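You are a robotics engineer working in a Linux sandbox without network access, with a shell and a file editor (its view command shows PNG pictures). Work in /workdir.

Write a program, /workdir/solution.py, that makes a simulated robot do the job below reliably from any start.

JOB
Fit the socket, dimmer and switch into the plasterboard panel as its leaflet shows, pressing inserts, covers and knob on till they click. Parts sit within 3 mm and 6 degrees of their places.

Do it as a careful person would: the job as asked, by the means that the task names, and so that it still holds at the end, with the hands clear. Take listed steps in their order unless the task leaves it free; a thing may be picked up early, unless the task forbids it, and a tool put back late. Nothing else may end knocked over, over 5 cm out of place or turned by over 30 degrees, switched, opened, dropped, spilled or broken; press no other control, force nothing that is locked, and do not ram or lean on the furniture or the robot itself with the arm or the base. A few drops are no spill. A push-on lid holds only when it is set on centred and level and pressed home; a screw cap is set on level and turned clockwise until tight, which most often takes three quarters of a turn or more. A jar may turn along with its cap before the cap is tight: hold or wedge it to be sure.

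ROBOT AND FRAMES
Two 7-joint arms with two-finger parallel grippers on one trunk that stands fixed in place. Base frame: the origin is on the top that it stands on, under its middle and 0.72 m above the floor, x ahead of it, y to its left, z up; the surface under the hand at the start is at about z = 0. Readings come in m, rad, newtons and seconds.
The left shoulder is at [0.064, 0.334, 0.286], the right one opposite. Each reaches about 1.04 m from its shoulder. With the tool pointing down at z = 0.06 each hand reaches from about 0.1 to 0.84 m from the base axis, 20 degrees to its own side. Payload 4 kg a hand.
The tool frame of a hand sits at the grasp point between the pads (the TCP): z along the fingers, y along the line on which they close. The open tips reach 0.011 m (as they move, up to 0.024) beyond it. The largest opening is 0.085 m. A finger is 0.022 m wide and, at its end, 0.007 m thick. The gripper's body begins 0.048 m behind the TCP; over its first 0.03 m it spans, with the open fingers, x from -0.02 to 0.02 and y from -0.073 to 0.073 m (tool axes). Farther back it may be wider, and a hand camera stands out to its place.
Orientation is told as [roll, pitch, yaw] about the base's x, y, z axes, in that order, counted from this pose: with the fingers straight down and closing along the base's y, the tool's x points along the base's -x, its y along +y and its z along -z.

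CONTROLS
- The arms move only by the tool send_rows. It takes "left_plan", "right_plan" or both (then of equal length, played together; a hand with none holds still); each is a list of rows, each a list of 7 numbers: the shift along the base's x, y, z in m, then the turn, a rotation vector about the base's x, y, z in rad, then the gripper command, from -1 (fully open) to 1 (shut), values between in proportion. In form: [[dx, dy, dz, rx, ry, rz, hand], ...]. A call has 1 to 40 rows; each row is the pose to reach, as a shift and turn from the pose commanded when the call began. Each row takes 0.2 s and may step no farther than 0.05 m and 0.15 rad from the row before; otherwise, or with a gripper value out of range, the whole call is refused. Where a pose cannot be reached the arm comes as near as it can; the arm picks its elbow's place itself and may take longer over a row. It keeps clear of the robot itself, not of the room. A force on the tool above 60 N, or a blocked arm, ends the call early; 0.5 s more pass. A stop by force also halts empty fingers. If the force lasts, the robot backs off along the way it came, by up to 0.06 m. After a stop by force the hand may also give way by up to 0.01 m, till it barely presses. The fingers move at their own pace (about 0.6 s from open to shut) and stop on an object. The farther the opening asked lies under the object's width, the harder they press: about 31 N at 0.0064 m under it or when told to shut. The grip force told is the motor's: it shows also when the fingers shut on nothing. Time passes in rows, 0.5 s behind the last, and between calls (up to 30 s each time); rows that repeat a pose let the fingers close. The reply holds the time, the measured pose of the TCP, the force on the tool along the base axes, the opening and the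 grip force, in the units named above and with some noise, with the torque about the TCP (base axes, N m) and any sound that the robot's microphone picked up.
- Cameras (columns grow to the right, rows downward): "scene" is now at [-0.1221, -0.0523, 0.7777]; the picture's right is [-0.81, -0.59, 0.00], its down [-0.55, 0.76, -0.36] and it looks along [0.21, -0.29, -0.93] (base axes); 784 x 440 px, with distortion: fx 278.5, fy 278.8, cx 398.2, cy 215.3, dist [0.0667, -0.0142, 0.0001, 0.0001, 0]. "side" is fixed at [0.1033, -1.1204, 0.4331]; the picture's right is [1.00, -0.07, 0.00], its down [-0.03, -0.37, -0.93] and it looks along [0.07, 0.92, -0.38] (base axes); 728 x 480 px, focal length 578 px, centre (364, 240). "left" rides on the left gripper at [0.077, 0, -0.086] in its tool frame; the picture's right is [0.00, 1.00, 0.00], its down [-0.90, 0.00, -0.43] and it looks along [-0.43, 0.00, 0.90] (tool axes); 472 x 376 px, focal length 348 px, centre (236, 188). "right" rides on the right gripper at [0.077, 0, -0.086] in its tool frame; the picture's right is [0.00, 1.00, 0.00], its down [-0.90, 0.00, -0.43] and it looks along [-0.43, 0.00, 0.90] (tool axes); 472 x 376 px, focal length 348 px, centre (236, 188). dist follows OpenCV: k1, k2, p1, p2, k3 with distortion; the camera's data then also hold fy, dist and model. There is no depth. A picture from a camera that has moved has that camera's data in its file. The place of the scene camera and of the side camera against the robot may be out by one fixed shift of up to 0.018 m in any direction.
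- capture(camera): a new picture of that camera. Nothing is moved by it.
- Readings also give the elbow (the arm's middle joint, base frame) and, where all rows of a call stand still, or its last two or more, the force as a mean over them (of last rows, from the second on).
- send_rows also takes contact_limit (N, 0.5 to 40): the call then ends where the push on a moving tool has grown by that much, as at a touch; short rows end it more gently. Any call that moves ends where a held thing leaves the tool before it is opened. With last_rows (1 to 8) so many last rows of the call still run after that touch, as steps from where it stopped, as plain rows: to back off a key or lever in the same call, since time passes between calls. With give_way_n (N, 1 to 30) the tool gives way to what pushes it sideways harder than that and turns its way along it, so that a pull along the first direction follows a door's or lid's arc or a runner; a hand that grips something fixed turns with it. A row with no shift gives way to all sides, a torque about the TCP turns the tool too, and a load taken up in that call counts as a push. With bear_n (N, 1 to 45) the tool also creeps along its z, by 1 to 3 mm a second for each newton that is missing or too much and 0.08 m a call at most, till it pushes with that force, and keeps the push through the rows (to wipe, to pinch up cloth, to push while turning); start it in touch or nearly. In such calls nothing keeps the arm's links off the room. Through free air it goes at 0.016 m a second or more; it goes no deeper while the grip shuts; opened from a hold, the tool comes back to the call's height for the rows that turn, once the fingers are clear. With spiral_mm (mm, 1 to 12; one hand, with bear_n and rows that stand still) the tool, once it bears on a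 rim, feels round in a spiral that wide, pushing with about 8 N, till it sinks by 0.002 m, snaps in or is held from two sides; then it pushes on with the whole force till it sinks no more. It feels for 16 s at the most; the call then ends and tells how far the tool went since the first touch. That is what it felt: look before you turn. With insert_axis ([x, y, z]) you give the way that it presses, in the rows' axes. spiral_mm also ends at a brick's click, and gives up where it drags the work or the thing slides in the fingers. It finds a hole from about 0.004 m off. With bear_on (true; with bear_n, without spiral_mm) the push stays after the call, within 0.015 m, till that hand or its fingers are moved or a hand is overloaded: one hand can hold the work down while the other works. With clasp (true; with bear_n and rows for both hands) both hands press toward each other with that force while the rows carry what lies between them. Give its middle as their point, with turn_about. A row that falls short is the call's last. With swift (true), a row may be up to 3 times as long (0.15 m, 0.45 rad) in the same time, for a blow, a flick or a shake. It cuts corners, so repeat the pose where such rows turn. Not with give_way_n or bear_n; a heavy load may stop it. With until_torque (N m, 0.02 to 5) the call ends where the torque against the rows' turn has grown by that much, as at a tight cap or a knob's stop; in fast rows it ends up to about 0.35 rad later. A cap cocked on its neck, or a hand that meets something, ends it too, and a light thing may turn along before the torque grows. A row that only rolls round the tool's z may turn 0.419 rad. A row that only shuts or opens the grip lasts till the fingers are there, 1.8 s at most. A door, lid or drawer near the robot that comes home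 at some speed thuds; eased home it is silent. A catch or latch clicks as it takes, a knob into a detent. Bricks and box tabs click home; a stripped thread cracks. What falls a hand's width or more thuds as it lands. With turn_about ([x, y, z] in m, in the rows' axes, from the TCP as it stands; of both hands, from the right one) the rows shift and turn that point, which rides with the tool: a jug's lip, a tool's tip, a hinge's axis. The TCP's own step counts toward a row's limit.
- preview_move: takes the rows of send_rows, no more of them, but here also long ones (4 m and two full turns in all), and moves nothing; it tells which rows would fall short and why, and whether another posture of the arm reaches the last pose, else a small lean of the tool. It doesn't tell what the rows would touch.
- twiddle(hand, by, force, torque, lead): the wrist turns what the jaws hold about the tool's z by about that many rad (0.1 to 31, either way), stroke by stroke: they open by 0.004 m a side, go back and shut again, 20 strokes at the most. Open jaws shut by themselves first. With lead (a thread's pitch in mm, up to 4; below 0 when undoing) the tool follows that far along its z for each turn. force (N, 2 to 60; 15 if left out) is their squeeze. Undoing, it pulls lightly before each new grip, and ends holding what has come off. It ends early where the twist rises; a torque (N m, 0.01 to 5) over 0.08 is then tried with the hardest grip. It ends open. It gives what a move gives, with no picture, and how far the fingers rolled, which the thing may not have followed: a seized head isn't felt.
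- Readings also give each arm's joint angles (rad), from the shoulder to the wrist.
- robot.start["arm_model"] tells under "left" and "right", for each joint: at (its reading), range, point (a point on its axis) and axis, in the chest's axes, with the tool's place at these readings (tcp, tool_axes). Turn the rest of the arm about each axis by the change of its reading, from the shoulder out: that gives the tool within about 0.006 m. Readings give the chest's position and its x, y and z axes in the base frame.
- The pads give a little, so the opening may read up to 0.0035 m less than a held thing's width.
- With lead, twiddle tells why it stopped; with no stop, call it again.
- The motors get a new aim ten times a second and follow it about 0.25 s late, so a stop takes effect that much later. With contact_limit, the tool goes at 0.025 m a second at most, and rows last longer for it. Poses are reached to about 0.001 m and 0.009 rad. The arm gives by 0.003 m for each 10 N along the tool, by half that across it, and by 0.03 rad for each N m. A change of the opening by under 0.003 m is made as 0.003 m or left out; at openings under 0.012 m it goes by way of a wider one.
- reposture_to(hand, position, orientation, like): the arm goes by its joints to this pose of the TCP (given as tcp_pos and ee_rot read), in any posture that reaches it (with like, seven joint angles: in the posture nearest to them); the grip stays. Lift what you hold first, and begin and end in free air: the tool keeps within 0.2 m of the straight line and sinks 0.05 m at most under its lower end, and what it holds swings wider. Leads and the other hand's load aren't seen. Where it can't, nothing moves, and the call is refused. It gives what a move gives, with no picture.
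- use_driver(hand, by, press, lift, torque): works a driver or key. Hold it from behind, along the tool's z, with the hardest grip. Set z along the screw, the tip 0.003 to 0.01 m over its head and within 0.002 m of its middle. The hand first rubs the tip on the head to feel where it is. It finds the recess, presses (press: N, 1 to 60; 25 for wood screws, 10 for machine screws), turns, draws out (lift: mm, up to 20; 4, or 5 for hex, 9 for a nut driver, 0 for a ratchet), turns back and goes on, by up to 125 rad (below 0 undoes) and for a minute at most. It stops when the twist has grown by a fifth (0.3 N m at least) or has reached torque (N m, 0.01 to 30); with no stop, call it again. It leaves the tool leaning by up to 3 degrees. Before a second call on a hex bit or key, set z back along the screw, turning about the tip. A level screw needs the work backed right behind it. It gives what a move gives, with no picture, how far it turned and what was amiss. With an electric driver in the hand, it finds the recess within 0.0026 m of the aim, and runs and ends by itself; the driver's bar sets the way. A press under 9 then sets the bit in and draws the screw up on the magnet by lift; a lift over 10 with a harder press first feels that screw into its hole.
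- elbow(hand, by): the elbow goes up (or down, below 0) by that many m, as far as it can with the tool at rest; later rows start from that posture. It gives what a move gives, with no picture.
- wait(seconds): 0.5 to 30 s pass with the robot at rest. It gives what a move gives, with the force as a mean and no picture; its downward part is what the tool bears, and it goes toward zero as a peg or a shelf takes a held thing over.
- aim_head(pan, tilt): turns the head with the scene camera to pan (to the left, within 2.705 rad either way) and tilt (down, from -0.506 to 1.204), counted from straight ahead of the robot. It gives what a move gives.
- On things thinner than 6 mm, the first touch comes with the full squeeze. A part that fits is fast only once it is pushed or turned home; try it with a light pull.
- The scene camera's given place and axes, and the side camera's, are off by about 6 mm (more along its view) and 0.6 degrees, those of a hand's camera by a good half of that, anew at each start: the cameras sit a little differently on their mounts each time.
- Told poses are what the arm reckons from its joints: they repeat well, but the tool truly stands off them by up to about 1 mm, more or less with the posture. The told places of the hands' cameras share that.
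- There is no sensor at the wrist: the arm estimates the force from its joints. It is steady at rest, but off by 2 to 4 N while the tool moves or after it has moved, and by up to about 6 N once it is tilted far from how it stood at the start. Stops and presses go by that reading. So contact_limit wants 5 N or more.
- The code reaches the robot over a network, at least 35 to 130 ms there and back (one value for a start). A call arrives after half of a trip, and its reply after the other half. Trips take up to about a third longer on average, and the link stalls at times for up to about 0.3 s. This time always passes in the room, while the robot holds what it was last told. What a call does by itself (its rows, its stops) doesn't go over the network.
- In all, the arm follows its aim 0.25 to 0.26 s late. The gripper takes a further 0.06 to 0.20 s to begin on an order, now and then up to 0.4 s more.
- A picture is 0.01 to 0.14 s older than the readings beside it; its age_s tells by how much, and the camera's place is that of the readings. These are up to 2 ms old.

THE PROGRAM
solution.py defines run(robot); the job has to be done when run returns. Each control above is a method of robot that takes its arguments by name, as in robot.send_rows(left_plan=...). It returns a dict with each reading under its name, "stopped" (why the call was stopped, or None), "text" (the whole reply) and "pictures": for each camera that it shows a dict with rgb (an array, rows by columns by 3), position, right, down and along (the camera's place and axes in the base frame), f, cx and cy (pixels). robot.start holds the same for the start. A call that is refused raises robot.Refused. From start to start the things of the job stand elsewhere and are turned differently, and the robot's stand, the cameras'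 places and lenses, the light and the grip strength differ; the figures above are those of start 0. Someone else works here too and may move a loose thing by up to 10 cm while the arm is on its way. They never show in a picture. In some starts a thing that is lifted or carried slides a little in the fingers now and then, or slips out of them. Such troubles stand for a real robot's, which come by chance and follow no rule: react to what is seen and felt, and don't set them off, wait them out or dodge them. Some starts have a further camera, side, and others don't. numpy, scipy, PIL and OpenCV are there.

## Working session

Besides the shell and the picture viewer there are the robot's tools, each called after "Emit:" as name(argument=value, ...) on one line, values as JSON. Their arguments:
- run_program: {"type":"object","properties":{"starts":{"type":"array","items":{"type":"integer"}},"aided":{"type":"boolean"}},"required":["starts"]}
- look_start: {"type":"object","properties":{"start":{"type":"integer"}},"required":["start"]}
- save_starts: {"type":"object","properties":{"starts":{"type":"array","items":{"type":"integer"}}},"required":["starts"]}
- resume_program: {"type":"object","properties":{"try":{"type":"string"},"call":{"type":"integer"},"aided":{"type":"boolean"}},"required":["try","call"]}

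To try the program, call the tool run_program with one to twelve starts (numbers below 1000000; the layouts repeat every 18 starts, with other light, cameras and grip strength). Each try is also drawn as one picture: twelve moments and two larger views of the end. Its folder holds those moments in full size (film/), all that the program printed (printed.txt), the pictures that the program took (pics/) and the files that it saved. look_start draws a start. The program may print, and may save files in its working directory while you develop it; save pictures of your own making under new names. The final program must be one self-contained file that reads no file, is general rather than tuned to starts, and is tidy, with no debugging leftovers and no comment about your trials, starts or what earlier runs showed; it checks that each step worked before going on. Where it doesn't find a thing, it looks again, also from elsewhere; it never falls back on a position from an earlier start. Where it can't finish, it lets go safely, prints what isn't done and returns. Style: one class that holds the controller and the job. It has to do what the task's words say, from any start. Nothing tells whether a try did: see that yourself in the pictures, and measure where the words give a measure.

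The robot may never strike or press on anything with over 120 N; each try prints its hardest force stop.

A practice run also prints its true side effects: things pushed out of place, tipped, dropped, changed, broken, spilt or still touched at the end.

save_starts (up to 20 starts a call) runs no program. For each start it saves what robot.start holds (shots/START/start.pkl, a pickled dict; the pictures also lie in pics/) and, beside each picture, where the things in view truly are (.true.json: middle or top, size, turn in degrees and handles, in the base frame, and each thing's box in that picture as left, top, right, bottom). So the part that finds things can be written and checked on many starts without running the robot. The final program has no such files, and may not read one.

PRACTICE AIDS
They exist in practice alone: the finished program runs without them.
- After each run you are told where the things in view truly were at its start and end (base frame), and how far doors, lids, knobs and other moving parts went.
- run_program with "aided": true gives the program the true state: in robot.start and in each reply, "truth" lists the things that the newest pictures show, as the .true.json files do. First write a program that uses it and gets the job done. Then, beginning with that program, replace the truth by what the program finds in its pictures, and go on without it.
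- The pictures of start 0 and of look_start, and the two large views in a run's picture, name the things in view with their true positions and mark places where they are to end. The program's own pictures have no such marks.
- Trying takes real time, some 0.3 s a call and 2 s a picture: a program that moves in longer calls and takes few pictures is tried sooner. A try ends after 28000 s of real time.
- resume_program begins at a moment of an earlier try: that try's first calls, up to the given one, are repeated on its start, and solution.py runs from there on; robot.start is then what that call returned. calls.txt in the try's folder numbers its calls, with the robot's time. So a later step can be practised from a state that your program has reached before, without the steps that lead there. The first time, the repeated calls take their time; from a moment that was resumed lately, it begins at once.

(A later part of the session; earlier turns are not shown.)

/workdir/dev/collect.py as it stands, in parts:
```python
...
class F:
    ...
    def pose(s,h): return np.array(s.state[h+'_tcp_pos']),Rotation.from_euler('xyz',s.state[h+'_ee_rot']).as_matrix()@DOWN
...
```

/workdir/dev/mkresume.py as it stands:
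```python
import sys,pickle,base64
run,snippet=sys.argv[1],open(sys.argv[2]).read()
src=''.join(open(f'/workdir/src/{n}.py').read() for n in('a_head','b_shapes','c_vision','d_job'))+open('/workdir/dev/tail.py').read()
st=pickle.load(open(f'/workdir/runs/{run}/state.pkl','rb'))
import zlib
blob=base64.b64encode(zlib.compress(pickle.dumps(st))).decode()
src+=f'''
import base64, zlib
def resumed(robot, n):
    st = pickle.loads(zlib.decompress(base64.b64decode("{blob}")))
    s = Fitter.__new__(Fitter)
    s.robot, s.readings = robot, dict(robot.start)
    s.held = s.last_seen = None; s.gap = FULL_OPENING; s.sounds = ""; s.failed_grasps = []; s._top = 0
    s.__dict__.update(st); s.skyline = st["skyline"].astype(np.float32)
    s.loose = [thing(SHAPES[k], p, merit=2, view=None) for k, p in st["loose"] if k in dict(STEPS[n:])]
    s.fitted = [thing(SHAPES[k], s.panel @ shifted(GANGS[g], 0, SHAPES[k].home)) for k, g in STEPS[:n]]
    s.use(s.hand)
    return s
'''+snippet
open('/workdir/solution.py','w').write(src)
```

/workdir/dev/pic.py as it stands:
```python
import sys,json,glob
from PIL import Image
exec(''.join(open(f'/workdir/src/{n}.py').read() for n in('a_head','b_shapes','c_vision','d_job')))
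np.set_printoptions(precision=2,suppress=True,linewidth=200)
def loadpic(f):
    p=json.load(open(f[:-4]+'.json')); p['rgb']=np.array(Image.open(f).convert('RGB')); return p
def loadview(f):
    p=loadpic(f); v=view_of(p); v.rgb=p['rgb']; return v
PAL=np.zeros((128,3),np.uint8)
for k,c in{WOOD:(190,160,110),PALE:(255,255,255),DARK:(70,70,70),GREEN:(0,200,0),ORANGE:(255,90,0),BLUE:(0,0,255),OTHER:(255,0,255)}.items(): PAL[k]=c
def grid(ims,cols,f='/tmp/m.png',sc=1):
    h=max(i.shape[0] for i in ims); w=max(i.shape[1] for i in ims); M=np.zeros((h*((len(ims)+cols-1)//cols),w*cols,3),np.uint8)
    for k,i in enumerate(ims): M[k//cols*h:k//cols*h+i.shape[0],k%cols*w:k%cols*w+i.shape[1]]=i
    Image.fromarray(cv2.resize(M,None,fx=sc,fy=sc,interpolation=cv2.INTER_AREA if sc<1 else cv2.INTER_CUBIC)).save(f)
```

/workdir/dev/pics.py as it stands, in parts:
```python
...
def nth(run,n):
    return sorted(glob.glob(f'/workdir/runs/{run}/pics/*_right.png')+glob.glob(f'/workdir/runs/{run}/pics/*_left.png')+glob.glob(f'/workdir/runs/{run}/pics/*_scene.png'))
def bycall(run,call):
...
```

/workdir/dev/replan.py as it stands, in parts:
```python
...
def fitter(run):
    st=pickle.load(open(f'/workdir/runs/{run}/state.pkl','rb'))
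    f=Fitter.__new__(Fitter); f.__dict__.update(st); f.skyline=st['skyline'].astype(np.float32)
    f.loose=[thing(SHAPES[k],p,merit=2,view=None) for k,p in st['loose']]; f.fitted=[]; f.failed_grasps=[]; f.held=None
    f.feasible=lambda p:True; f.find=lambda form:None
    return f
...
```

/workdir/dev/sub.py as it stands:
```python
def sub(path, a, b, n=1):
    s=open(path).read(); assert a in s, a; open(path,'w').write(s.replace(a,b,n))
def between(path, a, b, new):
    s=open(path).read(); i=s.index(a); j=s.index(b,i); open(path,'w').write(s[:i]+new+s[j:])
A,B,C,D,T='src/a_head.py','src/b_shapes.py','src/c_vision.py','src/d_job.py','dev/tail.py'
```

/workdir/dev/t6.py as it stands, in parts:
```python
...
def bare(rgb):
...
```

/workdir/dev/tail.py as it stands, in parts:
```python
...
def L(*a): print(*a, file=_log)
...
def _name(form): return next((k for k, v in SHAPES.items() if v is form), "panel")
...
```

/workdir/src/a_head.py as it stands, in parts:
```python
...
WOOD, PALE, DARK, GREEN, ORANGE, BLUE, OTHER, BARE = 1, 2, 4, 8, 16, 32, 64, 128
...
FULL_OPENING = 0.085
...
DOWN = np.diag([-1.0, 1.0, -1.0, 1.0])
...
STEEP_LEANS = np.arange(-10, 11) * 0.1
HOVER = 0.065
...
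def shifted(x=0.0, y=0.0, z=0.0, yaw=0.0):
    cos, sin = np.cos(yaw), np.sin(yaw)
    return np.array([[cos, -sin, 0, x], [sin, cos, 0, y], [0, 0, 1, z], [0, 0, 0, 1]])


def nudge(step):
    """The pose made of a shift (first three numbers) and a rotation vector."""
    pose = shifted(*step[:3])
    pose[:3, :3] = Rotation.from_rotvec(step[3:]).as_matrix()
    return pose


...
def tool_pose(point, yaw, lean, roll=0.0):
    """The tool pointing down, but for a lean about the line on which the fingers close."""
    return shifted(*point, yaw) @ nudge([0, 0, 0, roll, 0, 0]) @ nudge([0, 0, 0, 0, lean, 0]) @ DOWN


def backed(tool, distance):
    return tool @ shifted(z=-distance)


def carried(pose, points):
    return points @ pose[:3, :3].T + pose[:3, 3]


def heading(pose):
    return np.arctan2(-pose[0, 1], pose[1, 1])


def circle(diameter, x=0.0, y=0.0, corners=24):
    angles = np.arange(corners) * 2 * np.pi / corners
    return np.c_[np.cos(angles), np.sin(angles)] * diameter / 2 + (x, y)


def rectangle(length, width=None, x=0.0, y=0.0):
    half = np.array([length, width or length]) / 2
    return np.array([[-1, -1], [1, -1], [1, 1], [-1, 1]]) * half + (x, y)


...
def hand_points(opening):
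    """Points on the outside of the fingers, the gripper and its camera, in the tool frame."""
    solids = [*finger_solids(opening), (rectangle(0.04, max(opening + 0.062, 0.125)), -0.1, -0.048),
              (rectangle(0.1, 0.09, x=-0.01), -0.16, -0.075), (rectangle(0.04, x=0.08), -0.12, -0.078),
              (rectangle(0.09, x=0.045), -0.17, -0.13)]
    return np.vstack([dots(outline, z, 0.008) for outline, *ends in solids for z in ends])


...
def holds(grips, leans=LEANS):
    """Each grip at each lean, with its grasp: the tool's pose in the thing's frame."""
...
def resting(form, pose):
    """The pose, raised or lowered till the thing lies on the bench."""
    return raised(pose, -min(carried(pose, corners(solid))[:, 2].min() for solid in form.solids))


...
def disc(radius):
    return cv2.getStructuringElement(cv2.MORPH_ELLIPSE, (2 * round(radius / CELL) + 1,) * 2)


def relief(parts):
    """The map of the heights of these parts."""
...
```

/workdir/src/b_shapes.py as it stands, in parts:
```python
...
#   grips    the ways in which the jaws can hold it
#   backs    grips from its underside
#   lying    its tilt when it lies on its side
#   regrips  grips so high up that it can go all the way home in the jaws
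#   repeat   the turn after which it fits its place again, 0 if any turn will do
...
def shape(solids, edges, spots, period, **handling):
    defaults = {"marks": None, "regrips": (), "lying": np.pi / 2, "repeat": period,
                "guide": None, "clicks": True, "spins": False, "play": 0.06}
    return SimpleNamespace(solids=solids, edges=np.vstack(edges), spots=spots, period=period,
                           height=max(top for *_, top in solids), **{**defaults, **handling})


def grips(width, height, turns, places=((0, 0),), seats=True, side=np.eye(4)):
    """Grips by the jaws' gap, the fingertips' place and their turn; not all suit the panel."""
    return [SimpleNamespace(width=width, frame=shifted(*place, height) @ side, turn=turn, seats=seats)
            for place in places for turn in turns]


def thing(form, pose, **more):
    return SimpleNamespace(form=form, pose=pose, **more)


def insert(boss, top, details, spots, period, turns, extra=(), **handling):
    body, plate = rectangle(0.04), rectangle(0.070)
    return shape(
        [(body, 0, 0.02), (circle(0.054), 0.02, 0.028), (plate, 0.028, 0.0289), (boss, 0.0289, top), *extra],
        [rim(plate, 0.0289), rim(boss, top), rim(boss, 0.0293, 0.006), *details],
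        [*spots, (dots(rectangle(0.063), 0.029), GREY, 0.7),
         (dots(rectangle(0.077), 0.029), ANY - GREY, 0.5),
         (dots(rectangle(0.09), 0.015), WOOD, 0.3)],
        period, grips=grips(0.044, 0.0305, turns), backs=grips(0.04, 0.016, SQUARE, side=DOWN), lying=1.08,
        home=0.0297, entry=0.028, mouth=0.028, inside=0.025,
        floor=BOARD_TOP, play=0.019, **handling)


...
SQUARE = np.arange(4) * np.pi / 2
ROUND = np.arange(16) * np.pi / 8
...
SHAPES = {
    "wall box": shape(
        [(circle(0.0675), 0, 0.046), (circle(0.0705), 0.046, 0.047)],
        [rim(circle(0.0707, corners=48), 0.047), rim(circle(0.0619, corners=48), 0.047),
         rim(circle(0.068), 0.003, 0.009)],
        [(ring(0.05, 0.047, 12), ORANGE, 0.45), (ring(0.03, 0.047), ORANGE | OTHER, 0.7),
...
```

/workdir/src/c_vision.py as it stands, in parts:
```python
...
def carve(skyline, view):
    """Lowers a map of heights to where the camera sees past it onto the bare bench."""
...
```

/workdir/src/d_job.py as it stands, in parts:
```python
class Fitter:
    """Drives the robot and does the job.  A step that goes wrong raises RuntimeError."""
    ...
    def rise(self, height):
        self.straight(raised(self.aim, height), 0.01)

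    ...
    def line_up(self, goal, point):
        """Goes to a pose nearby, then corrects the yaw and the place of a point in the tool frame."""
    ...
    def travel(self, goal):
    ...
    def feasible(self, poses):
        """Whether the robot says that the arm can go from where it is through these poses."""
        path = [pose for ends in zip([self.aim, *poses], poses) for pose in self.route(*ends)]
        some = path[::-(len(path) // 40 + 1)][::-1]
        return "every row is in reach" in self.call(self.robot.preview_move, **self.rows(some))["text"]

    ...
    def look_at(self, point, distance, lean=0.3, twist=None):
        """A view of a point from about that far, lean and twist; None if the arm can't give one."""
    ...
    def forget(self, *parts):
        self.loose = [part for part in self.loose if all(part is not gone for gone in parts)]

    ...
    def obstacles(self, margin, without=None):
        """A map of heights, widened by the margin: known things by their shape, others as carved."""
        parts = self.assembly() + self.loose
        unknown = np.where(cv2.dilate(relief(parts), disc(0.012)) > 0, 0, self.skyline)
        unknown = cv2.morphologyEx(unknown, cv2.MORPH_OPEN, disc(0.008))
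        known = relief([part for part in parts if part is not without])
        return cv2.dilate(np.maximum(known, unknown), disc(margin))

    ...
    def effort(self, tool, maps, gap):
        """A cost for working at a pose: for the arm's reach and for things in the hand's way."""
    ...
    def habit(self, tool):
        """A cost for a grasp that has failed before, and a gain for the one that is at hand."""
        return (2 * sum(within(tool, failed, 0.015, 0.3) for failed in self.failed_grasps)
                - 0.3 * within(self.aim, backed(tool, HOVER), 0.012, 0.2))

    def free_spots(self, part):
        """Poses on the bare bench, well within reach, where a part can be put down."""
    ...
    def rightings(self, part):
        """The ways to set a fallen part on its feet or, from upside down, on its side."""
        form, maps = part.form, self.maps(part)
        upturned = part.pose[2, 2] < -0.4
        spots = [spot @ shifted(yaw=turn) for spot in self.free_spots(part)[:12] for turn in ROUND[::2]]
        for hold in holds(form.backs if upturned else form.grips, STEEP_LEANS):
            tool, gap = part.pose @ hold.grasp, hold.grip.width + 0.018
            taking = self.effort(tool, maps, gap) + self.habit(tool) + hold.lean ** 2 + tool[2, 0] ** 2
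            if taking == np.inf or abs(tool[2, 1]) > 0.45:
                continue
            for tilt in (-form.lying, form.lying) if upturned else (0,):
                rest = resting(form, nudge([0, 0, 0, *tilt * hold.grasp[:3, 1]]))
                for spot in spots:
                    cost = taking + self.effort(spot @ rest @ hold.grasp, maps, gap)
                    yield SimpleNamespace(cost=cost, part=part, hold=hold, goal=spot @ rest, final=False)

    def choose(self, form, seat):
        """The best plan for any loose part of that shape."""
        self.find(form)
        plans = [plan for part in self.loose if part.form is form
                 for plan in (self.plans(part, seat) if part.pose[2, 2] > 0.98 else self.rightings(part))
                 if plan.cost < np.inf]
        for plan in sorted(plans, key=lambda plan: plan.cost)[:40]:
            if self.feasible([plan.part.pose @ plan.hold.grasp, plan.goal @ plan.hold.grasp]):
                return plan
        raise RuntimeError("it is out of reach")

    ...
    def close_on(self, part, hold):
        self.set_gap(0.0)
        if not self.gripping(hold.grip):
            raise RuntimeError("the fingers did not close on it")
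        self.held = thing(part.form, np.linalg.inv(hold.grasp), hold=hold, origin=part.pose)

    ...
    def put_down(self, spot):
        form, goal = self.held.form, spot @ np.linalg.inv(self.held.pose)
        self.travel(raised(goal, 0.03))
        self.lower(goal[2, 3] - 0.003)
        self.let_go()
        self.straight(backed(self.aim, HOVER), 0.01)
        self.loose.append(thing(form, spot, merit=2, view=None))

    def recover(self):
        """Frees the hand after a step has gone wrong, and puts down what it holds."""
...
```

View /tmp/m.png

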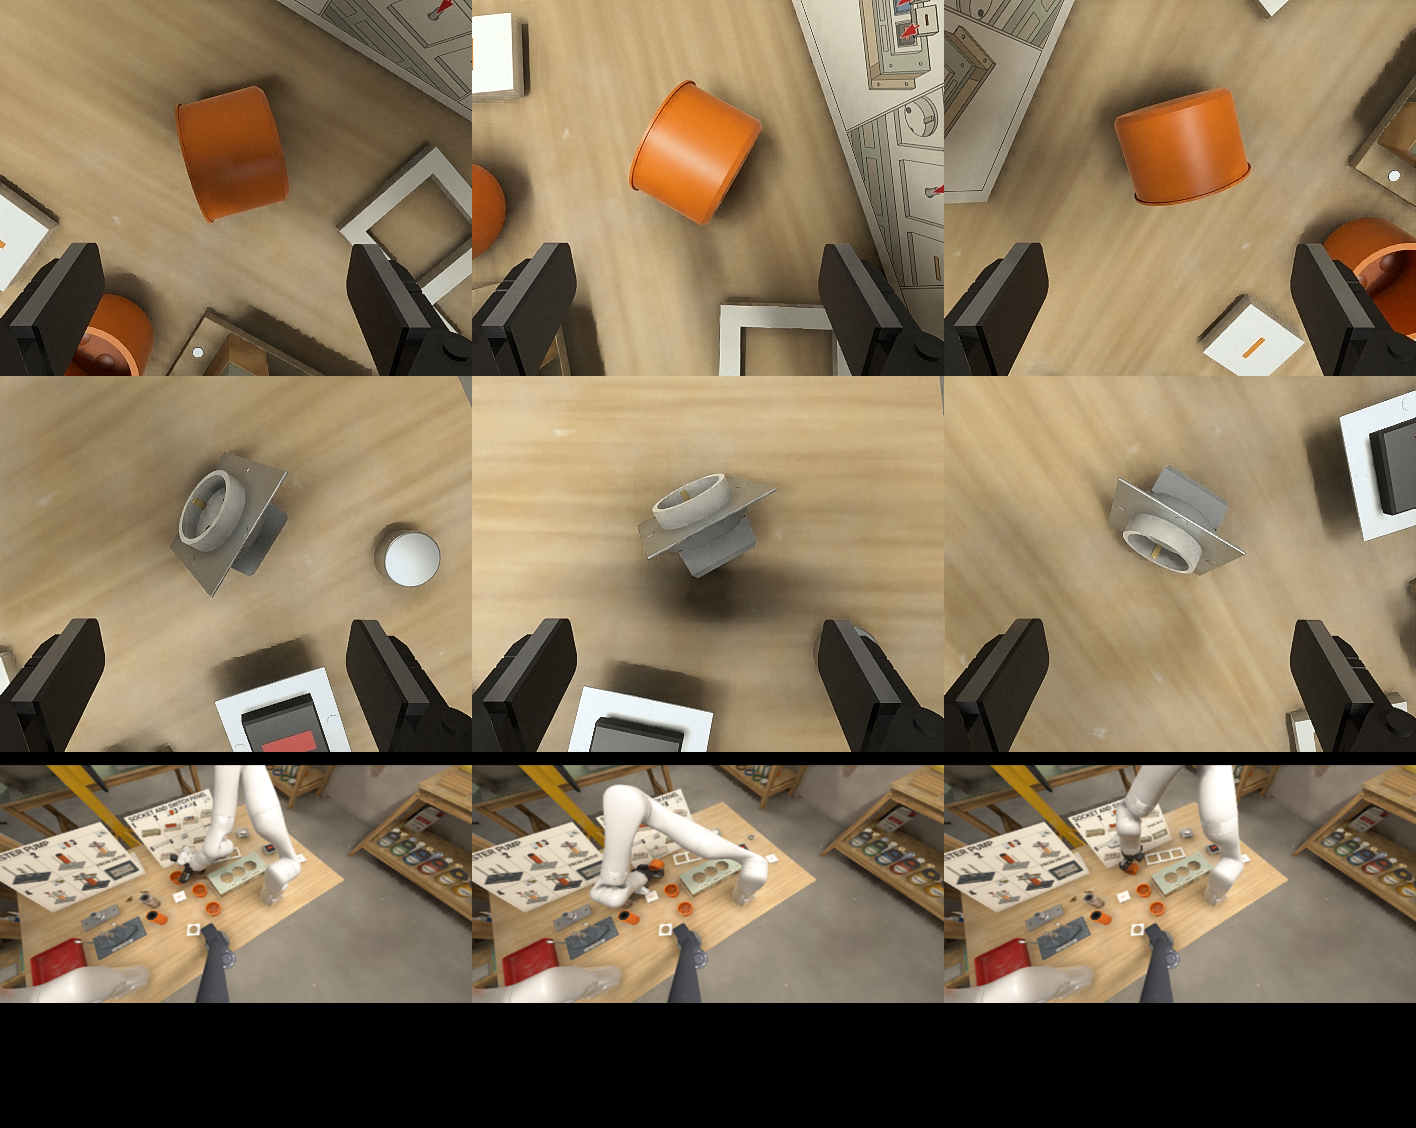

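```bash
cd /workdir && python - <<'E'
exec(open('dev/pic.py').read())
fs=sorted(glob.glob('runs/026_start9/film/*.png'))
ims=[np.array(Image.open(f).convert('RGB')) for f in fs]
print(ims[0].shape)
h,w=ims[0].shape[:2]
grid([i[0:int(h*.62),int(w*.15):int(w*.62)] for i in [ims[k] for k in (1,4,5,6,7,8)]],3,sc=1300/3/(w*.47))
E
```

```text
(400, 640, 3)
```

View /tmp/m.png

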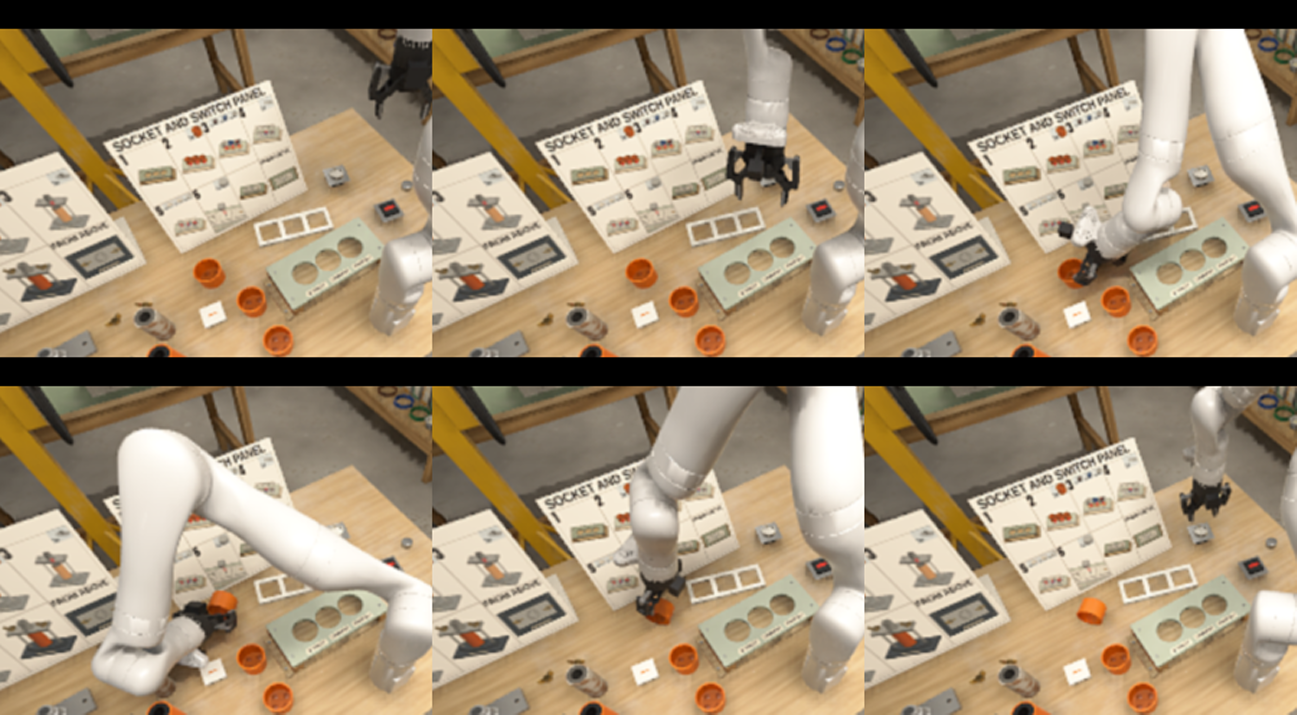

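```bash
cd /workdir && python - <<'E'
exec(open('dev/pic.py').read())
fs=sorted(glob.glob('runs/026_start9/film/*.png'))
ims=[np.array(Image.open(f).convert('RGB')) for f in fs]
d=lambda a,b: np.uint8(np.clip(np.abs(ims[a].astype(int)-ims[b])*2,0,255))
grid([d(1,3),d(1,8),d(1,9),d(1,11)],2)
E
cat runs/021_start9/*.txt | grep -i leaflet | head -3; ls runs/021_start9
```

```text
calls.txt
film
film.png
log.txt
map_right.png
pics
printed.txt
solution.py
state.pkl
```

View /tmp/m.png

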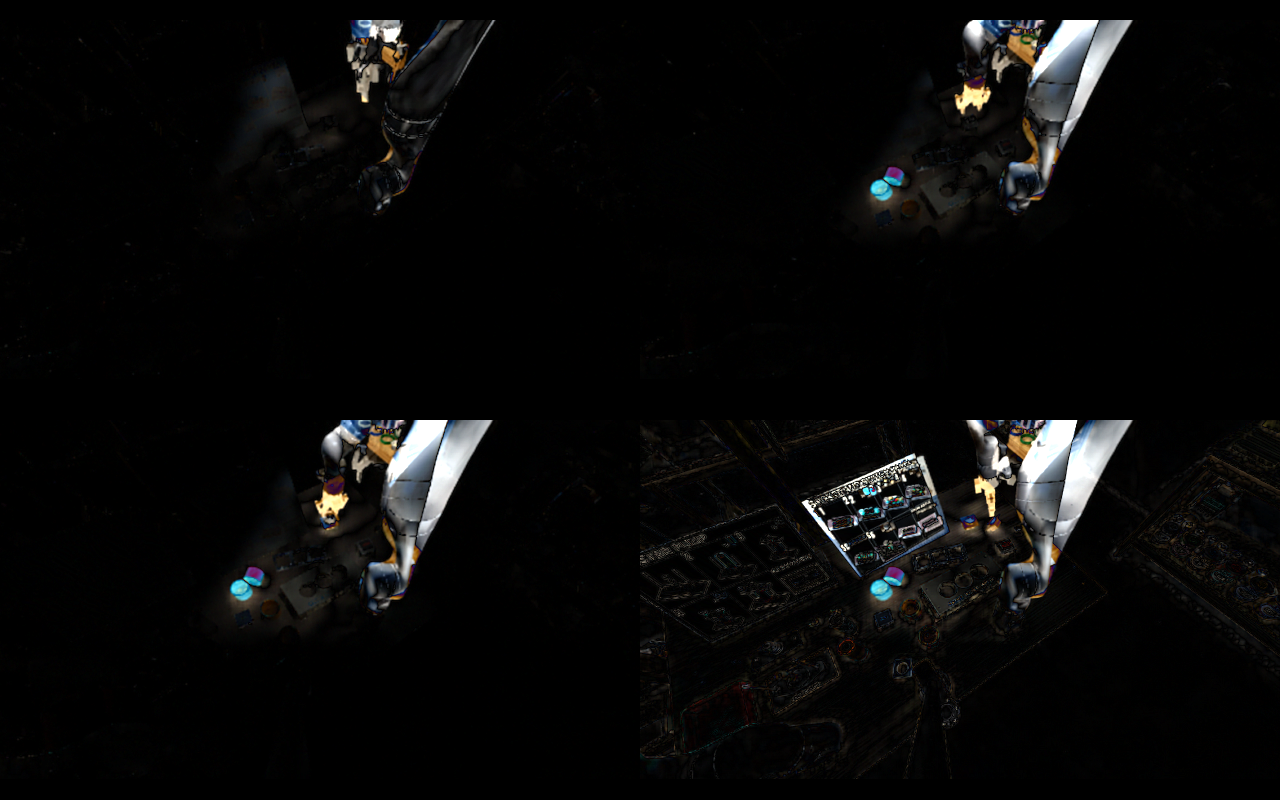

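```bash
cd /workdir && python - <<'E'
exec(open('dev/sub.py').read())
sub(A,'''    """Points on the outside of the fingers, the gripper and its camera, in the tool frame."""''','''    """Points on the fingers, the gripper, its camera and the wrist, in the tool frame."""''')
sub(A,'''(rectangle(0.09, x=0.045), -0.17, -0.13)]''','''(rectangle(0.09, x=0.045), -0.17, -0.13), (circle(0.1, corners=12), -0.25, -0.2),
              (circle(0.14, corners=12), -0.35, -0.3)]''')
sub(B,'''#   backs    grips from its underside
#   lying    its tilt when it lies on its side
''','''#   fronts   grips by which it is set on its feet, if they are not these
#   backs    grips from its underside
''')
sub(B,'''"regrips": (), "lying": np.pi / 2, "repeat": period,''','''"fronts": handling.get("grips"), "regrips": (), "repeat": period,''')
sub(B,'''backs=grips(0.04, 0.016, SQUARE, side=DOWN), lying=1.08,''','''fronts=grips(0.07, 0.016, SQUARE),
        backs=grips(0.07, 0.037, SQUARE, side=DOWN),''')
between(D,'''        for hold in holds(form.backs if upturned''','''    def choose(''','''        for hold in holds(form.backs if upturned else form.fronts, STEEP_LEANS):
            tool, gap = part.pose @ hold.grasp, hold.grip.width + 0.018
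            taking = self.effort(tool, maps, gap) + self.habit(tool) + hold.lean ** 2 + tool[2, 0] ** 2
            if taking == np.inf or abs(tool[2, 1]) > 0.45:
                continue
            for tilt in (-np.pi / 2, np.pi / 2) if upturned else (0,):
                rest = resting(form, nudge([0, 0, 0, *tilt * hold.grasp[:3, 1]]))
                for spot in spots:
                    sides = (spot, spot @ shifted(yaw=np.pi)) if upturned else (spot,)
                    cost = taking + sum(self.effort(side @ rest @ hold.grasp, maps, gap) for side in sides)
                    yield SimpleNamespace(cost=cost, part=part, hold=hold, goal=spot @ rest, final=False)

''')
E
cat > /tmp/snip.py <<'E'
def turn_to(s, part, gs, tilts, both):
    form, maps = part.form, s.maps(part); P = []
    spots = [spot @ shifted(yaw=t) for spot in s.free_spots(part)[:16] for t in ROUND[::2]]
    for hold in holds(gs, STEEP_LEANS):
        tool, gap = part.pose @ hold.grasp, hold.grip.width + 0.018
        taking = s.effort(tool, maps, gap) + hold.lean ** 2 + tool[2, 0] ** 2
        if taking > 4 or abs(tool[2, 1]) > 0.1: continue
        for tilt in tilts:
            rest = resting(form, nudge([0, 0, 0, *tilt * hold.grasp[:3, 1]]))
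            for spot in spots:
                P.append(SimpleNamespace(cost=taking + sum(s.effort(spot @ shifted(yaw=t) @ rest @ hold.grasp, maps, gap) for t in both), part=part, hold=hold, goal=spot @ rest, final=False))
    for p in sorted(P, key=lambda p: p.cost)[:60]:
        if p.cost < 4 and s.feasible([part.pose @ p.hold.grasp, p.goal @ p.hold.grasp]): break
    else: raise RuntimeError("no plan %.1f" % min([99] + [p.cost for p in P]))
    L("turn", _name(form), "%.2f %.2f" % (p.cost, p.hold.lean))
    tool = part.pose @ p.hold.grasp
    s.gap = min(p.hold.grip.width + 0.018, FULL_OPENING)
    s.travel(backed(tool, HOVER)); s.line_up(tool, np.eye(4)); s.forget(part); s.close_on(part, p.hold); s.rise(0.03)
    s.skyline[cv2.dilate(relief([part]), disc(0.012)) > 0] = 0
    s.put_down(p.goal)
    return s.loose[-1]
def shots(s, part, rec):
    for lean, twist in ((0.0, -1.8), (0.6, -0.5), (0.0, 0.6), (0.6, 1.8)):
        v = s.look_at(carried(part.pose, np.array([0, 0, part.form.height / 2])), 0.22, lean, twist)
        if v: rec.append((_name(part.form), part.pose, v.told, s.tool()))
    pickle.dump(rec, open("rec.pkl", "wb"))
def run(robot):
    s = resumed(robot, 0); rec = []
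    for kind in ("wall box", "socket cover", "dimmer cover", "switch rocker", "knob", "socket insert", "switch insert", "dimmer insert"):
        form = SHAPES[kind]
        try:
            part = max((p for p in s.loose if p.form is form), key=lambda p: p.pose[0, 3])
            if "insert" in kind:
                part = turn_to(s, part, form.fronts, (-1.2, 1.2), (0,)); shots(s, part, rec)
                continue
            part = turn_to(s, part, form.fronts, (-np.pi / 2, np.pi / 2), (0, np.pi)); shots(s, part, rec)
            part = turn_to(s, part, form.backs, (np.pi,), (0,)); shots(s, part, rec)
        except RuntimeError as e:
            print(kind, e); s.recover()
E
python dev/mkresume.py 021_start9 /tmp/snip.py
```

```text
(no output)
```

Emit:
resume_program(try="021_start9", call=34)

```text
start 9: the program ran to its end; ended at 135 s after 38 calls; force stops 0; side effects: none; picture: runs/027_start9/film.png
truly, at the start (base frame, m): wall box middle [0.149, -0.064, 0.024], turned -121.0 degrees; wall box middle [0.277, -0.059, 0.024], turned -111.0 degrees; wall box middle [0.413, -0.004, 0.024], turned -113.0 degrees; triple frame middle [0.436, -0.274, 0.006], turned -106.0 degrees; socket insert middle [0.516, -0.481, 0.02], turned -106.0 degrees; dimmer insert middle [0.148, -0.511, 0.028], turned -119.0 degrees; switch insert middle [0.315, -0.532, 0.02], turned -101.0 degrees; socket cover middle [0.113, 0.061, 0.007], turned -119.0 degrees; dimmer cover middle [0.168, -0.633, 0.007], turned -102.0 degrees; switch rocker middle [0.31, 0.039, 0.007], turned -98.0 degrees; dimmer knob middle [0.371, -0.652, 0.008], turned -104.0 degrees; panel leaflet middle [0.629, -0.173, 0.133], turned -89.0 degrees; worn stator middle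 [0.34, 0.155, 0.05], turned -90.0 degrees; wing nut middle [0.43, 0.17, 0.012], turned -120.0 degrees; new stator middle [0.24, 0.16, 0.05], turned -90.0 degrees; wing nut middle [0.43, 0.245, 0.012], turned -70.0 degrees
truly, at the end (base frame, m): wall box middle [0.149, -0.064, 0.024], turned -121.0 degrees; wall box middle [0.277, -0.059, 0.024], turned -111.0 degrees; wall box middle [0.413, -0.004, 0.024], turned -113.0 degrees; triple frame middle [0.436, -0.274, 0.006], turned -106.0 degrees; socket insert middle [0.49, -0.504, 0.026], turned -151.0 degrees; dimmer insert middle [0.148, -0.511, 0.028], turned -119.0 degrees; switch insert middle [0.315, -0.532, 0.02], turned -101.0 degrees; socket cover middle [0.113, 0.061, 0.007], turned -119.0 degrees; dimmer cover middle [0.168, -0.633, 0.007], turned -102.0 degrees; switch rocker middle [0.31, 0.039, 0.007], turned -98.0 degrees; dimmer knob middle [0.371, -0.652, 0.008], turned -104.0 degrees; scrap tray middle [0.275, 0.545, 0.018], turned -90.0 degrees; outlet flange middle [0.405, 0.375, 0.027], turned -87.0 degrees; panel leaflet middle [0.629, -0.173, 0.133], turned -89.0 degrees; pump leaflet middle [0.649, 0.335, 0.133], turned -90.0 degrees; wing nut middle [0.43, 0.245, 0.012], turned -70.0 degrees
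wall box no plan 9.3
socket cover no plan 7.5
dimmer cover no plan 99.0
switch rocker no plan 99.0
knob no plan 15.8
switch insert no plan 99.0
dimmer insert no plan 99.0
```

```bash
cd /workdir && cat dev/replan.py; cat > /tmp/t.py <<'E'
exec(open('dev/pic.py').read())
import pickle,time
def load(run):
    st=pickle.load(open(f'runs/{run}/state.pkl','rb'))
    s=Fitter.__new__(Fitter); s.__dict__.update(st); s.skyline=st['skyline'].astype(np.float32); s.fitted=[]; s.failed_grasps=[]; s.held=None
    s.loose=[thing(SHAPES[k],p,merit=2,view=None,kind=k) for k,p in st['loose']]
    return s
if __name__=='__main__':
  s=load('021_start9')
  for part in s.loose:
    maps=s.maps(part); out=[]
    for lean in (-0.9,-0.8,-0.7,-0.6,0.6,0.7,0.8,0.9):
        out.append(min(s.effort(part.pose@h.grasp,maps,h.grip.width+0.018) for h in holds(part.form.fronts,[lean])))
    print(part.kind,np.round(out,1))
E
python /tmp/t.py; cp runs/021_start9/map_right.png /tmp/m.png
```

```text
exec(open('/workdir/dev/pic.py').read())
import pickle,time
def fitter(run):
    st=pickle.load(open(f'/workdir/runs/{run}/state.pkl','rb'))
    f=Fitter.__new__(Fitter); f.__dict__.update(st); f.skyline=st['skyline'].astype(np.float32)
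    f.loose=[thing(SHAPES[k],p,merit=2,view=None) for k,p in st['loose']]; f.fitted=[]; f.failed_grasps=[]; f.held=None
    f.feasible=lambda p:True; f.find=lambda form:None
    return f
if __name__=='__main__':
  for run in sys.argv[1:]:
    f=fitter(run); out=[]; t=time.time()
    for kind,g in STEPS:
        form=SHAPES[kind]
        for k in range(4):
            try: p=f.choose(form,f.panel@shifted(GANGS[g],0,form.home))
            except RuntimeError as e: out.append(f'{kind} {e}'); break
            f.forget(p.part); f.skyline[cv2.dilate(relief([p.part]), disc(0.012)) > 0] = 0
            out.append(f"{kind[:3]} {p.cost:.1f}/{p.hold.lean:.2f}"+('' if p.final else f' RELAY w{p.hold.grip.width} {p.goal[:2,3]}'))
            if p.final: f.fitted.append(thing(form,p.goal)); break
            f.loose.append(thing(form,p.goal,merit=2,view=None))
    print(run,'%.0fs'%(time.time()-t),'; '.join(out))
wall box [0.1 0.1 0.1 0.1 0.  0.  0.  0. ]
wall box [5.  4.5 0.  0.  0.1 0.1 0.1 4.4]
socket cover [4.9 4.5 0.  0.  0.1 0.1 0.1 4.5]
switch rocker [6.8 6.2 5.  4.5 4.5 4.6 6.2 6.8]
wall box [4.8 4.5 0.  0.  0.1 0.1 0.1 0.4]
dimmer insert [6.6 5.9 4.7 0.  6.2 inf inf inf]
dimmer cover [10.   9.6  9.   8.6  6.4  8.1  8.4  8.8]
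socket insert [9.4 9.1 6.3 5.1 0.  0.  8.2 8.4]
switch insert [5.5 5.3 5.2 5.1 5.2 5.3 5.4 5.5]
knob [ 6.1  5.8  5.8 10.1 10.   1.   4.9  5.2]
frame [4.4 0.  0.  0.  0.  0.1 0.1 0.1]
```

View /tmp/m.png

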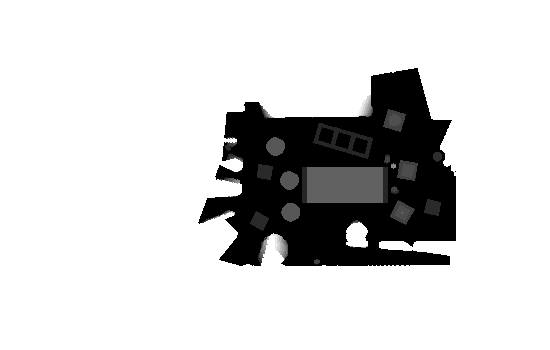

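```bash
cd /workdir && python - <<'E'
exec(open('dev/sub.py').read())
between(D,'''    def rightings(''','''    def choose(''','''    def rightings(self, part):
        """The ways to bring a fallen part nearer to upright, at a spot with room to turn it."""
        form, maps = part.form, self.maps(part)
        yards = [spot @ shifted(yaw=turn) for spot in self.free_spots(part) for turn in ROUND]
        yard = min(yards, default=shifted(), key=lambda yard: sum(
            self.effort(yard @ tool_pose((0, 0, 0.025), 0, lean), maps, FULL_OPENING)
            for lean in (-0.72, 0.9)))
        for hold in holds([*form.fronts, *form.backs], STEEP_LEANS):
            tool, gap = part.pose @ hold.grasp, hold.grip.width + 0.018
            taking = self.effort(tool, maps, gap) + self.habit(tool) + hold.lean ** 2 + tool[2, 0] ** 2
            if taking == np.inf or abs(tool[2, 1]) > 0.45:
                continue
            for tilt in (0, -0.25, 0.25, -np.pi / 2, np.pi / 2, np.pi):
                goal = yard @ resting(form, nudge([0, 0, 0, 0, tilt, 0]) @ shifted(yaw=-heading(hold.grasp)))
                cost = taking + self.effort(goal @ hold.grasp, maps, gap) + 1.3 * abs(tilt)
                yield SimpleNamespace(cost=cost, part=part, hold=hold, goal=goal, final=False)

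''')
E
ls runs/*/state.pkl | tr '\n' ' '
cat > /tmp/t.py <<'E'
exec(open('dev/replan.py').read().split("if __name__")[0])
for run in sys.argv[1:]:
    f=fitter(run); out=[]; t=time.time(); rng=np.random.default_rng(0)
    for kind,tilt in (('wall box',np.pi),('switch insert',1.08),('socket insert',np.pi),('dimmer cover',np.pi),('knob',np.pi)):
        form=SHAPES[kind]
        ps=[p for p in f.loose if p.form is form]
        if not ps: continue
        part=ps[0]; old=part.pose
        part.pose=shifted(*old[:2,3],0,rng.uniform(0,6.3))@resting(form,nudge([0,0,0,0,tilt,0])); o=[]
        for k in range(5):
            if part.pose[2,2]>0.96: break
            try: p=f.choose(form,None) if 0 else min(f.rightings(part),key=lambda p:p.cost)
            except ValueError: o.append('none'); break
            tl=np.arccos(np.clip(p.goal[2,2],-1,1)); o.append('%.1f>%d'%(p.cost-1.3*tl,np.degrees(tl))); part.pose=p.goal
        out.append(kind[:6]+' '+' '.join(o)); part.pose=old
    print(run,'%.0fs'%(time.time()-t),'; '.join(out))
E
nproc; R=$(ls -d runs/020_start{1,2,3} runs/021_* runs/024_* | xargs -n1 basename); echo $R | xargs -n3 -P6 python /tmp/t.py
```

```text
runs/019_start0/state.pkl runs/020_start1/state.pkl runs/020_start2/state.pkl runs/020_start3/state.pkl runs/020_start4/state.pkl runs/021_start4/state.pkl runs/021_start5/state.pkl runs/021_start6/state.pkl runs/021_start7/state.pkl runs/021_start8/state.pkl runs/021_start9/state.pkl runs/022_start5/state.pkl runs/022_start7/state.pkl runs/024_start10/state.pkl runs/024_start11/state.pkl runs/024_start12/state.pkl runs/024_start13/state.pkl runs/024_start14/state.pkl runs/024_start15/state.pkl runs/024_start16/state.pkl runs/024_start17/state.pkl 2
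024_start16 12s wall b 11.0>89 1.4>89 1.4>89 1.4>89 1.4>89; switch 1.2>0; socket 1.0>89 16.5>89 21.1>0; dimmer 1.2>89 11.1>89 21.3>0; knob 1.0>89 1.4>14
024_start17 12s wall b 1.1>89 1.8>14; switch 5.9>89 1.2>0; socket 1.0>89 1.3>89 1.3>89 1.3>89 1.3>89; dimmer 0.4>180 1.1>89 1.7>14; knob 1.6>89 1.7>14
021_start4 12s wall b 9.8>180 1.4>89 11.0>89 1.4>14; switch 11.2>0; socket 1.7>89 16.6>89 20.4>14; dimmer 0.4>180 11.3>89 11.3>14; knob 6.5>89 7.2>0
021_start5 9s wall b 1.0>89 8.5>0; switch 16.3>0; socket 1.0>89 16.5>89 2.0>89 2.0>89 2.0>89; dimmer 0.1>180 1.5>89 1.4>14; knob 1.1>89 1.6>0
021_start6 12s wall b 1.0>89 10.8>14; switch 1.1>14; socket 1.8>89 11.4>89 1.9>89 1.9>89 1.9>89; dimmer 0.4>180 6.6>89 1.3>89 1.3>89 1.3>89; knob 0.0>180 1.4>89 1.1>89 1.1>89 1.1>89
024_start13 13s wall b 1.5>89 16.9>14; switch none; socket 1.0>89 10.6>89 1.9>89 1.9>89 1.9>89; dimmer 2.0>89 1.1>89 1.1>89 1.1>89 1.1>89; knob 0.3>180 0.1>180 1.0>89 1.7>14
024_start14 15s wall b 1.0>89 1.3>89 1.2>89 1.2>89 1.2>89; switch 6.6>0; socket 1.0>89 1.9>89 1.2>89 10.9>89 1.5>0; dimmer 1.3>89 1.3>89 1.3>89 1.3>89 1.3>89; knob 1.3>89 1.3>89 1.3>89 1.3>89 1.3>89
024_start15 7s wall b 0.9>89 1.2>0; switch 1.2>14; socket 1.8>89 6.3>14; dimmer 0.0>180 1.0>89 1.7>14; knob 1.3>89 1.4>14
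024_start10 11s wall b 1.3>89 1.8>89 1.8>89 1.8>89 1.8>89; switch none; socket 1.0>89 10.3>89 2.0>89 2.0>89 2.0>89; dimmer 1.6>180 0.4>180 0.4>180 0.4>180 0.4>180; knob 2.0>89 1.6>14
024_start11 15s wall b 1.0>89 11.0>89 19.3>14; switch 10.9>0; socket 1.7>89 10.9>89 11.1>89 11.1>89 11.1>89; dimmer 11.0>89 21.1>14; knob 0.0>180 0.0>180 0.0>180 0.0>180 0.0>180
024_start12 9s wall b 1.0>89 7.7>89 2.5>89 2.5>89 2.5>89; switch 1.6>14; socket 1.0>89 6.8>14; dimmer 1.7>89 1.2>89 1.2>89 1.2>89 1.2>89; knob 1.3>89 8.2>14
021_start7 11s wall b 1.6>89 9.6>14; switch none; socket 0.0>180 11.0>180 5.8>89 15.4>89 20.6>0; dimmer 1.5>89 7.2>89 1.2>89 1.2>89 1.2>89; knob 1.0>89 1.3>89 1.3>89 1.3>89 1.3>89
021_start8 16s wall b 1.0>89 6.4>14; switch 1.1>0; socket 1.0>89 1.9>89 1.2>89 1.2>89 1.2>89; dimmer 1.2>89 1.1>89 1.1>89 1.1>89 1.1>89; knob 0.0>180 0.1>180 0.1>180 1.6>89 1.4>89
021_start9 10s wall b 1.0>89 6.7>89 1.2>89 1.2>89 1.2>89; switch 9.8>0; socket 0.0>180 1.5>89 1.2>89 1.2>89 1.2>89; dimmer 0.1>180 1.0>89 1.3>89 1.2>89 1.2>89; knob 2.1>89 1.8>89 1.2>89 1.2>89 1.2>89
020_start1 10s wall b 1.2>89 8.5>14; switch none; socket 0.0>180 10.7>180 1.8>89 20.6>0; dimmer 1.2>89 6.9>14; knob 1.6>89 7.0>0
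020_start2 18s wall b 1.0>89 6.5>89 1.2>89 1.2>89 1.2>89; switch none; socket 0.1>180 6.2>180 13.9>180 1.0>89 19.4>0; dimmer 0.8>180 1.6>89 1.3>89 1.3>89 1.3>89; knob 0.5>180 1.0>89 1.2>89 1.2>89 1.2>89
020_start3 8s wall b 1.0>89 1.1>89 7.2>89 2.7>89 2.7>89; switch 17.5>0; socket 10.8>89 11.3>14; dimmer 11.0>89 20.7>14; knob 0.2>180 0.2>180 0.2>180 0.2>180 0.2>180
```

```bash
cd /workdir && cat > /tmp/t.py <<'E'
exec(open('dev/replan.py').read().split("if __name__")[0])
for run in sys.argv[1:]:
    f=fitter(run); out=[]; t=time.time(); rng=np.random.default_rng(0)
    f.skyline[cv2.dilate(relief(f.loose), disc(0.012)) > 0] = 0
    maps=f.maps()
    yards = [spot @ shifted(yaw=turn) for spot in f.free_spots(f.loose[0]) for turn in ROUND]
    c=np.array([[f.effort(yard @ tool_pose((0, 0, 0.025), 0, lean), maps, FULL_OPENING) for lean in (-0.72, 0.9)] for yard in yards])
    out.append('%d yards best %s n<1 %d'%(len(yards),c[c.sum(1).argmin()],(c.sum(1)<1).sum()))
    for kind,tilt in (('wall box',np.pi),('switch insert',1.08),('socket insert',np.pi),('dimmer cover',np.pi),('knob',np.pi)):
        form=SHAPES[kind]
        ps=[p for p in f.loose if p.form is form]
        if not ps: continue
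        part=ps[0]; old=part.pose
        part.pose=shifted(*old[:2,3],0,rng.uniform(0,6.3))@resting(form,nudge([0,0,0,0,tilt,0])); o=[]
        for k in range(4):
            if part.pose[2,2]>0.96: break
            try: p=min(f.rightings(part),key=lambda p:p.cost)
            except ValueError: o.append('none'); break
            tl=np.arccos(np.clip(p.goal[2,2],-1,1)); o.append('%.1f>%d'%(p.cost-1.3*tl,np.degrees(tl))); part.pose=p.goal
        out.append(kind[:6]+' '+' '.join(o)); part.pose=old
    print(run,'%.0fs'%(time.time()-t),'; '.join(out))
E
R=$(ls -d runs/020_start{1,2,3} runs/021_* runs/024_* | xargs -n1 basename); echo $R | xargs -n9 -P2 python /tmp/t.py
```

```text
020_start1 4s 48 yards best [0.06 9.06] n<1 0; wall b 1.2>89 1.2>89 1.2>89 1.2>89; switch none; socket 0.0>180 1.0>89 1.2>89 1.1>89; dimmer 1.2>89 1.7>89 1.7>89 1.7>89; knob 1.6>89 1.2>14
020_start2 5s 64 yards best [9.43 0.42] n<1 0; wall b 1.0>89 1.1>89 1.1>89 1.1>89; switch none; socket 0.1>180 1.6>89 1.2>89 1.2>89; dimmer 0.8>180 1.6>89 1.3>89 1.3>89; knob 0.5>180 1.0>89 1.2>89 1.2>89
020_start3 4s 80 yards best [5.12 5.16] n<1 0; wall b 1.0>89 1.7>14; switch 8.1>0; socket 10.8>89 11.3>14; dimmer 11.0>89 20.7>14; knob 0.2>180 0.2>180 0.2>180 0.2>180
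024_start10 3s 32 yards best [ 0.66 10.25] n<1 0; wall b 1.3>89 1.8>89 1.8>89 1.8>89; switch none; socket 1.0>89 1.1>89 1.1>89 1.1>89; dimmer 1.0>180 0.4>180 0.4>180 0.4>180; knob 2.0>89 1.7>14
024_start11 4s 32 yards best [5.88 0.4 ] n<1 0; wall b 1.0>89 1.1>89 1.1>89 1.1>89; switch 0.9>0; socket 1.7>89 1.7>14; dimmer 11.0>89 21.1>14; knob 0.0>180 0.0>180 0.0>180 0.0>180
024_start12 2s 32 yards best [ 0.02 10.  ] n<1 0; wall b 1.0>89 1.1>89 1.1>89 1.1>89; switch 0.9>14; socket 1.0>89 1.2>89 1.2>89 1.2>89; dimmer 1.7>89 1.2>89 1.2>89 1.2>89; knob 1.3>89 1.2>89 1.2>89 1.2>89
024_start13 3s 16 yards best [4.73 7.25] n<1 0; wall b 1.5>89 1.2>89 1.2>89 1.2>89; switch none; socket 1.0>89 1.1>89 1.1>89 1.2>89; dimmer 2.0>89 1.1>89 1.1>89 1.1>89; knob 0.3>180 0.1>180 0.1>180 0.1>180
024_start14 2s 32 yards best [0.03 7.37] n<1 0; wall b 1.0>89 1.3>89 1.3>89 1.3>89; switch 6.6>0; socket 1.0>89 1.1>89 1.1>89 1.1>89; dimmer 1.3>89 1.3>89 1.3>89 1.3>89; knob 1.3>89 1.3>89 1.3>89 1.3>89
024_start15 1s 80 yards best [5.09 0.05] n<1 0; wall b 0.9>89 1.2>0; switch 1.2>14; socket 1.8>89 1.9>89 1.2>0; dimmer 0.0>180 1.0>89 1.7>14; knob 1.3>89 1.4>14Traceback (most recent call last):
  File "/tmp/t.py", line 8, in <module>
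    out.append('%d yards best %s n<1 %d'%(len(yards),c[c.sum(1).argmin()],(c.sum(1)<1).sum()))
                                                       ~~~~~^^^
    return umr_sum(a, axis, dtype, out, keepdims, initial, where)
numpy.exceptions.AxisError: axis 1 is out of bounds for array of dimension 1
Traceback (most recent call last):
  File "/tmp/t.py", line 8, in <module>
    out.append('%d yards best %s n<1 %d'%(len(yards),c[c.sum(1).argmin()],(c.sum(1)<1).sum()))
                                                       ~~~~~^^^
numpy.exceptions.AxisError: axis 1 is out of bounds for array of dimension 1
```

```bash
cd /workdir && cat > /tmp/t2.py <<'E'
exec(open('dev/replan.py').read().split("if __name__")[0])
ims=[]
for run in sys.argv[1:]:
    f=fitter(run)
    g=lambda: np.uint8(np.clip(f.obstacles(0.0) / 0.28, 0, 1) ** 0.6 * 255)[::-1, ::-1][60:310,100:520,None].repeat(3,2)
    a=g()
    fs=sorted(glob.glob(f'runs/{run}/pics/*_scene.png')); v=loadview(fs[-1])
    im=v.rgb.copy() ; bare=v.colours&BARE>0
    v.colours[cv2.erode(bare.astype(np.uint8),np.ones((7,7)))==0]=0
    carve(f.skyline,v)
    im[bare]=im[bare]//2+np.uint8([0,127,0])
    ims+=[a,cv2.resize(im,(445,250)),g()]
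grid(ims,3)
E
python /tmp/t2.py 021_start4 021_start9 024_start13 024_start16
```

```text
(no output)
```

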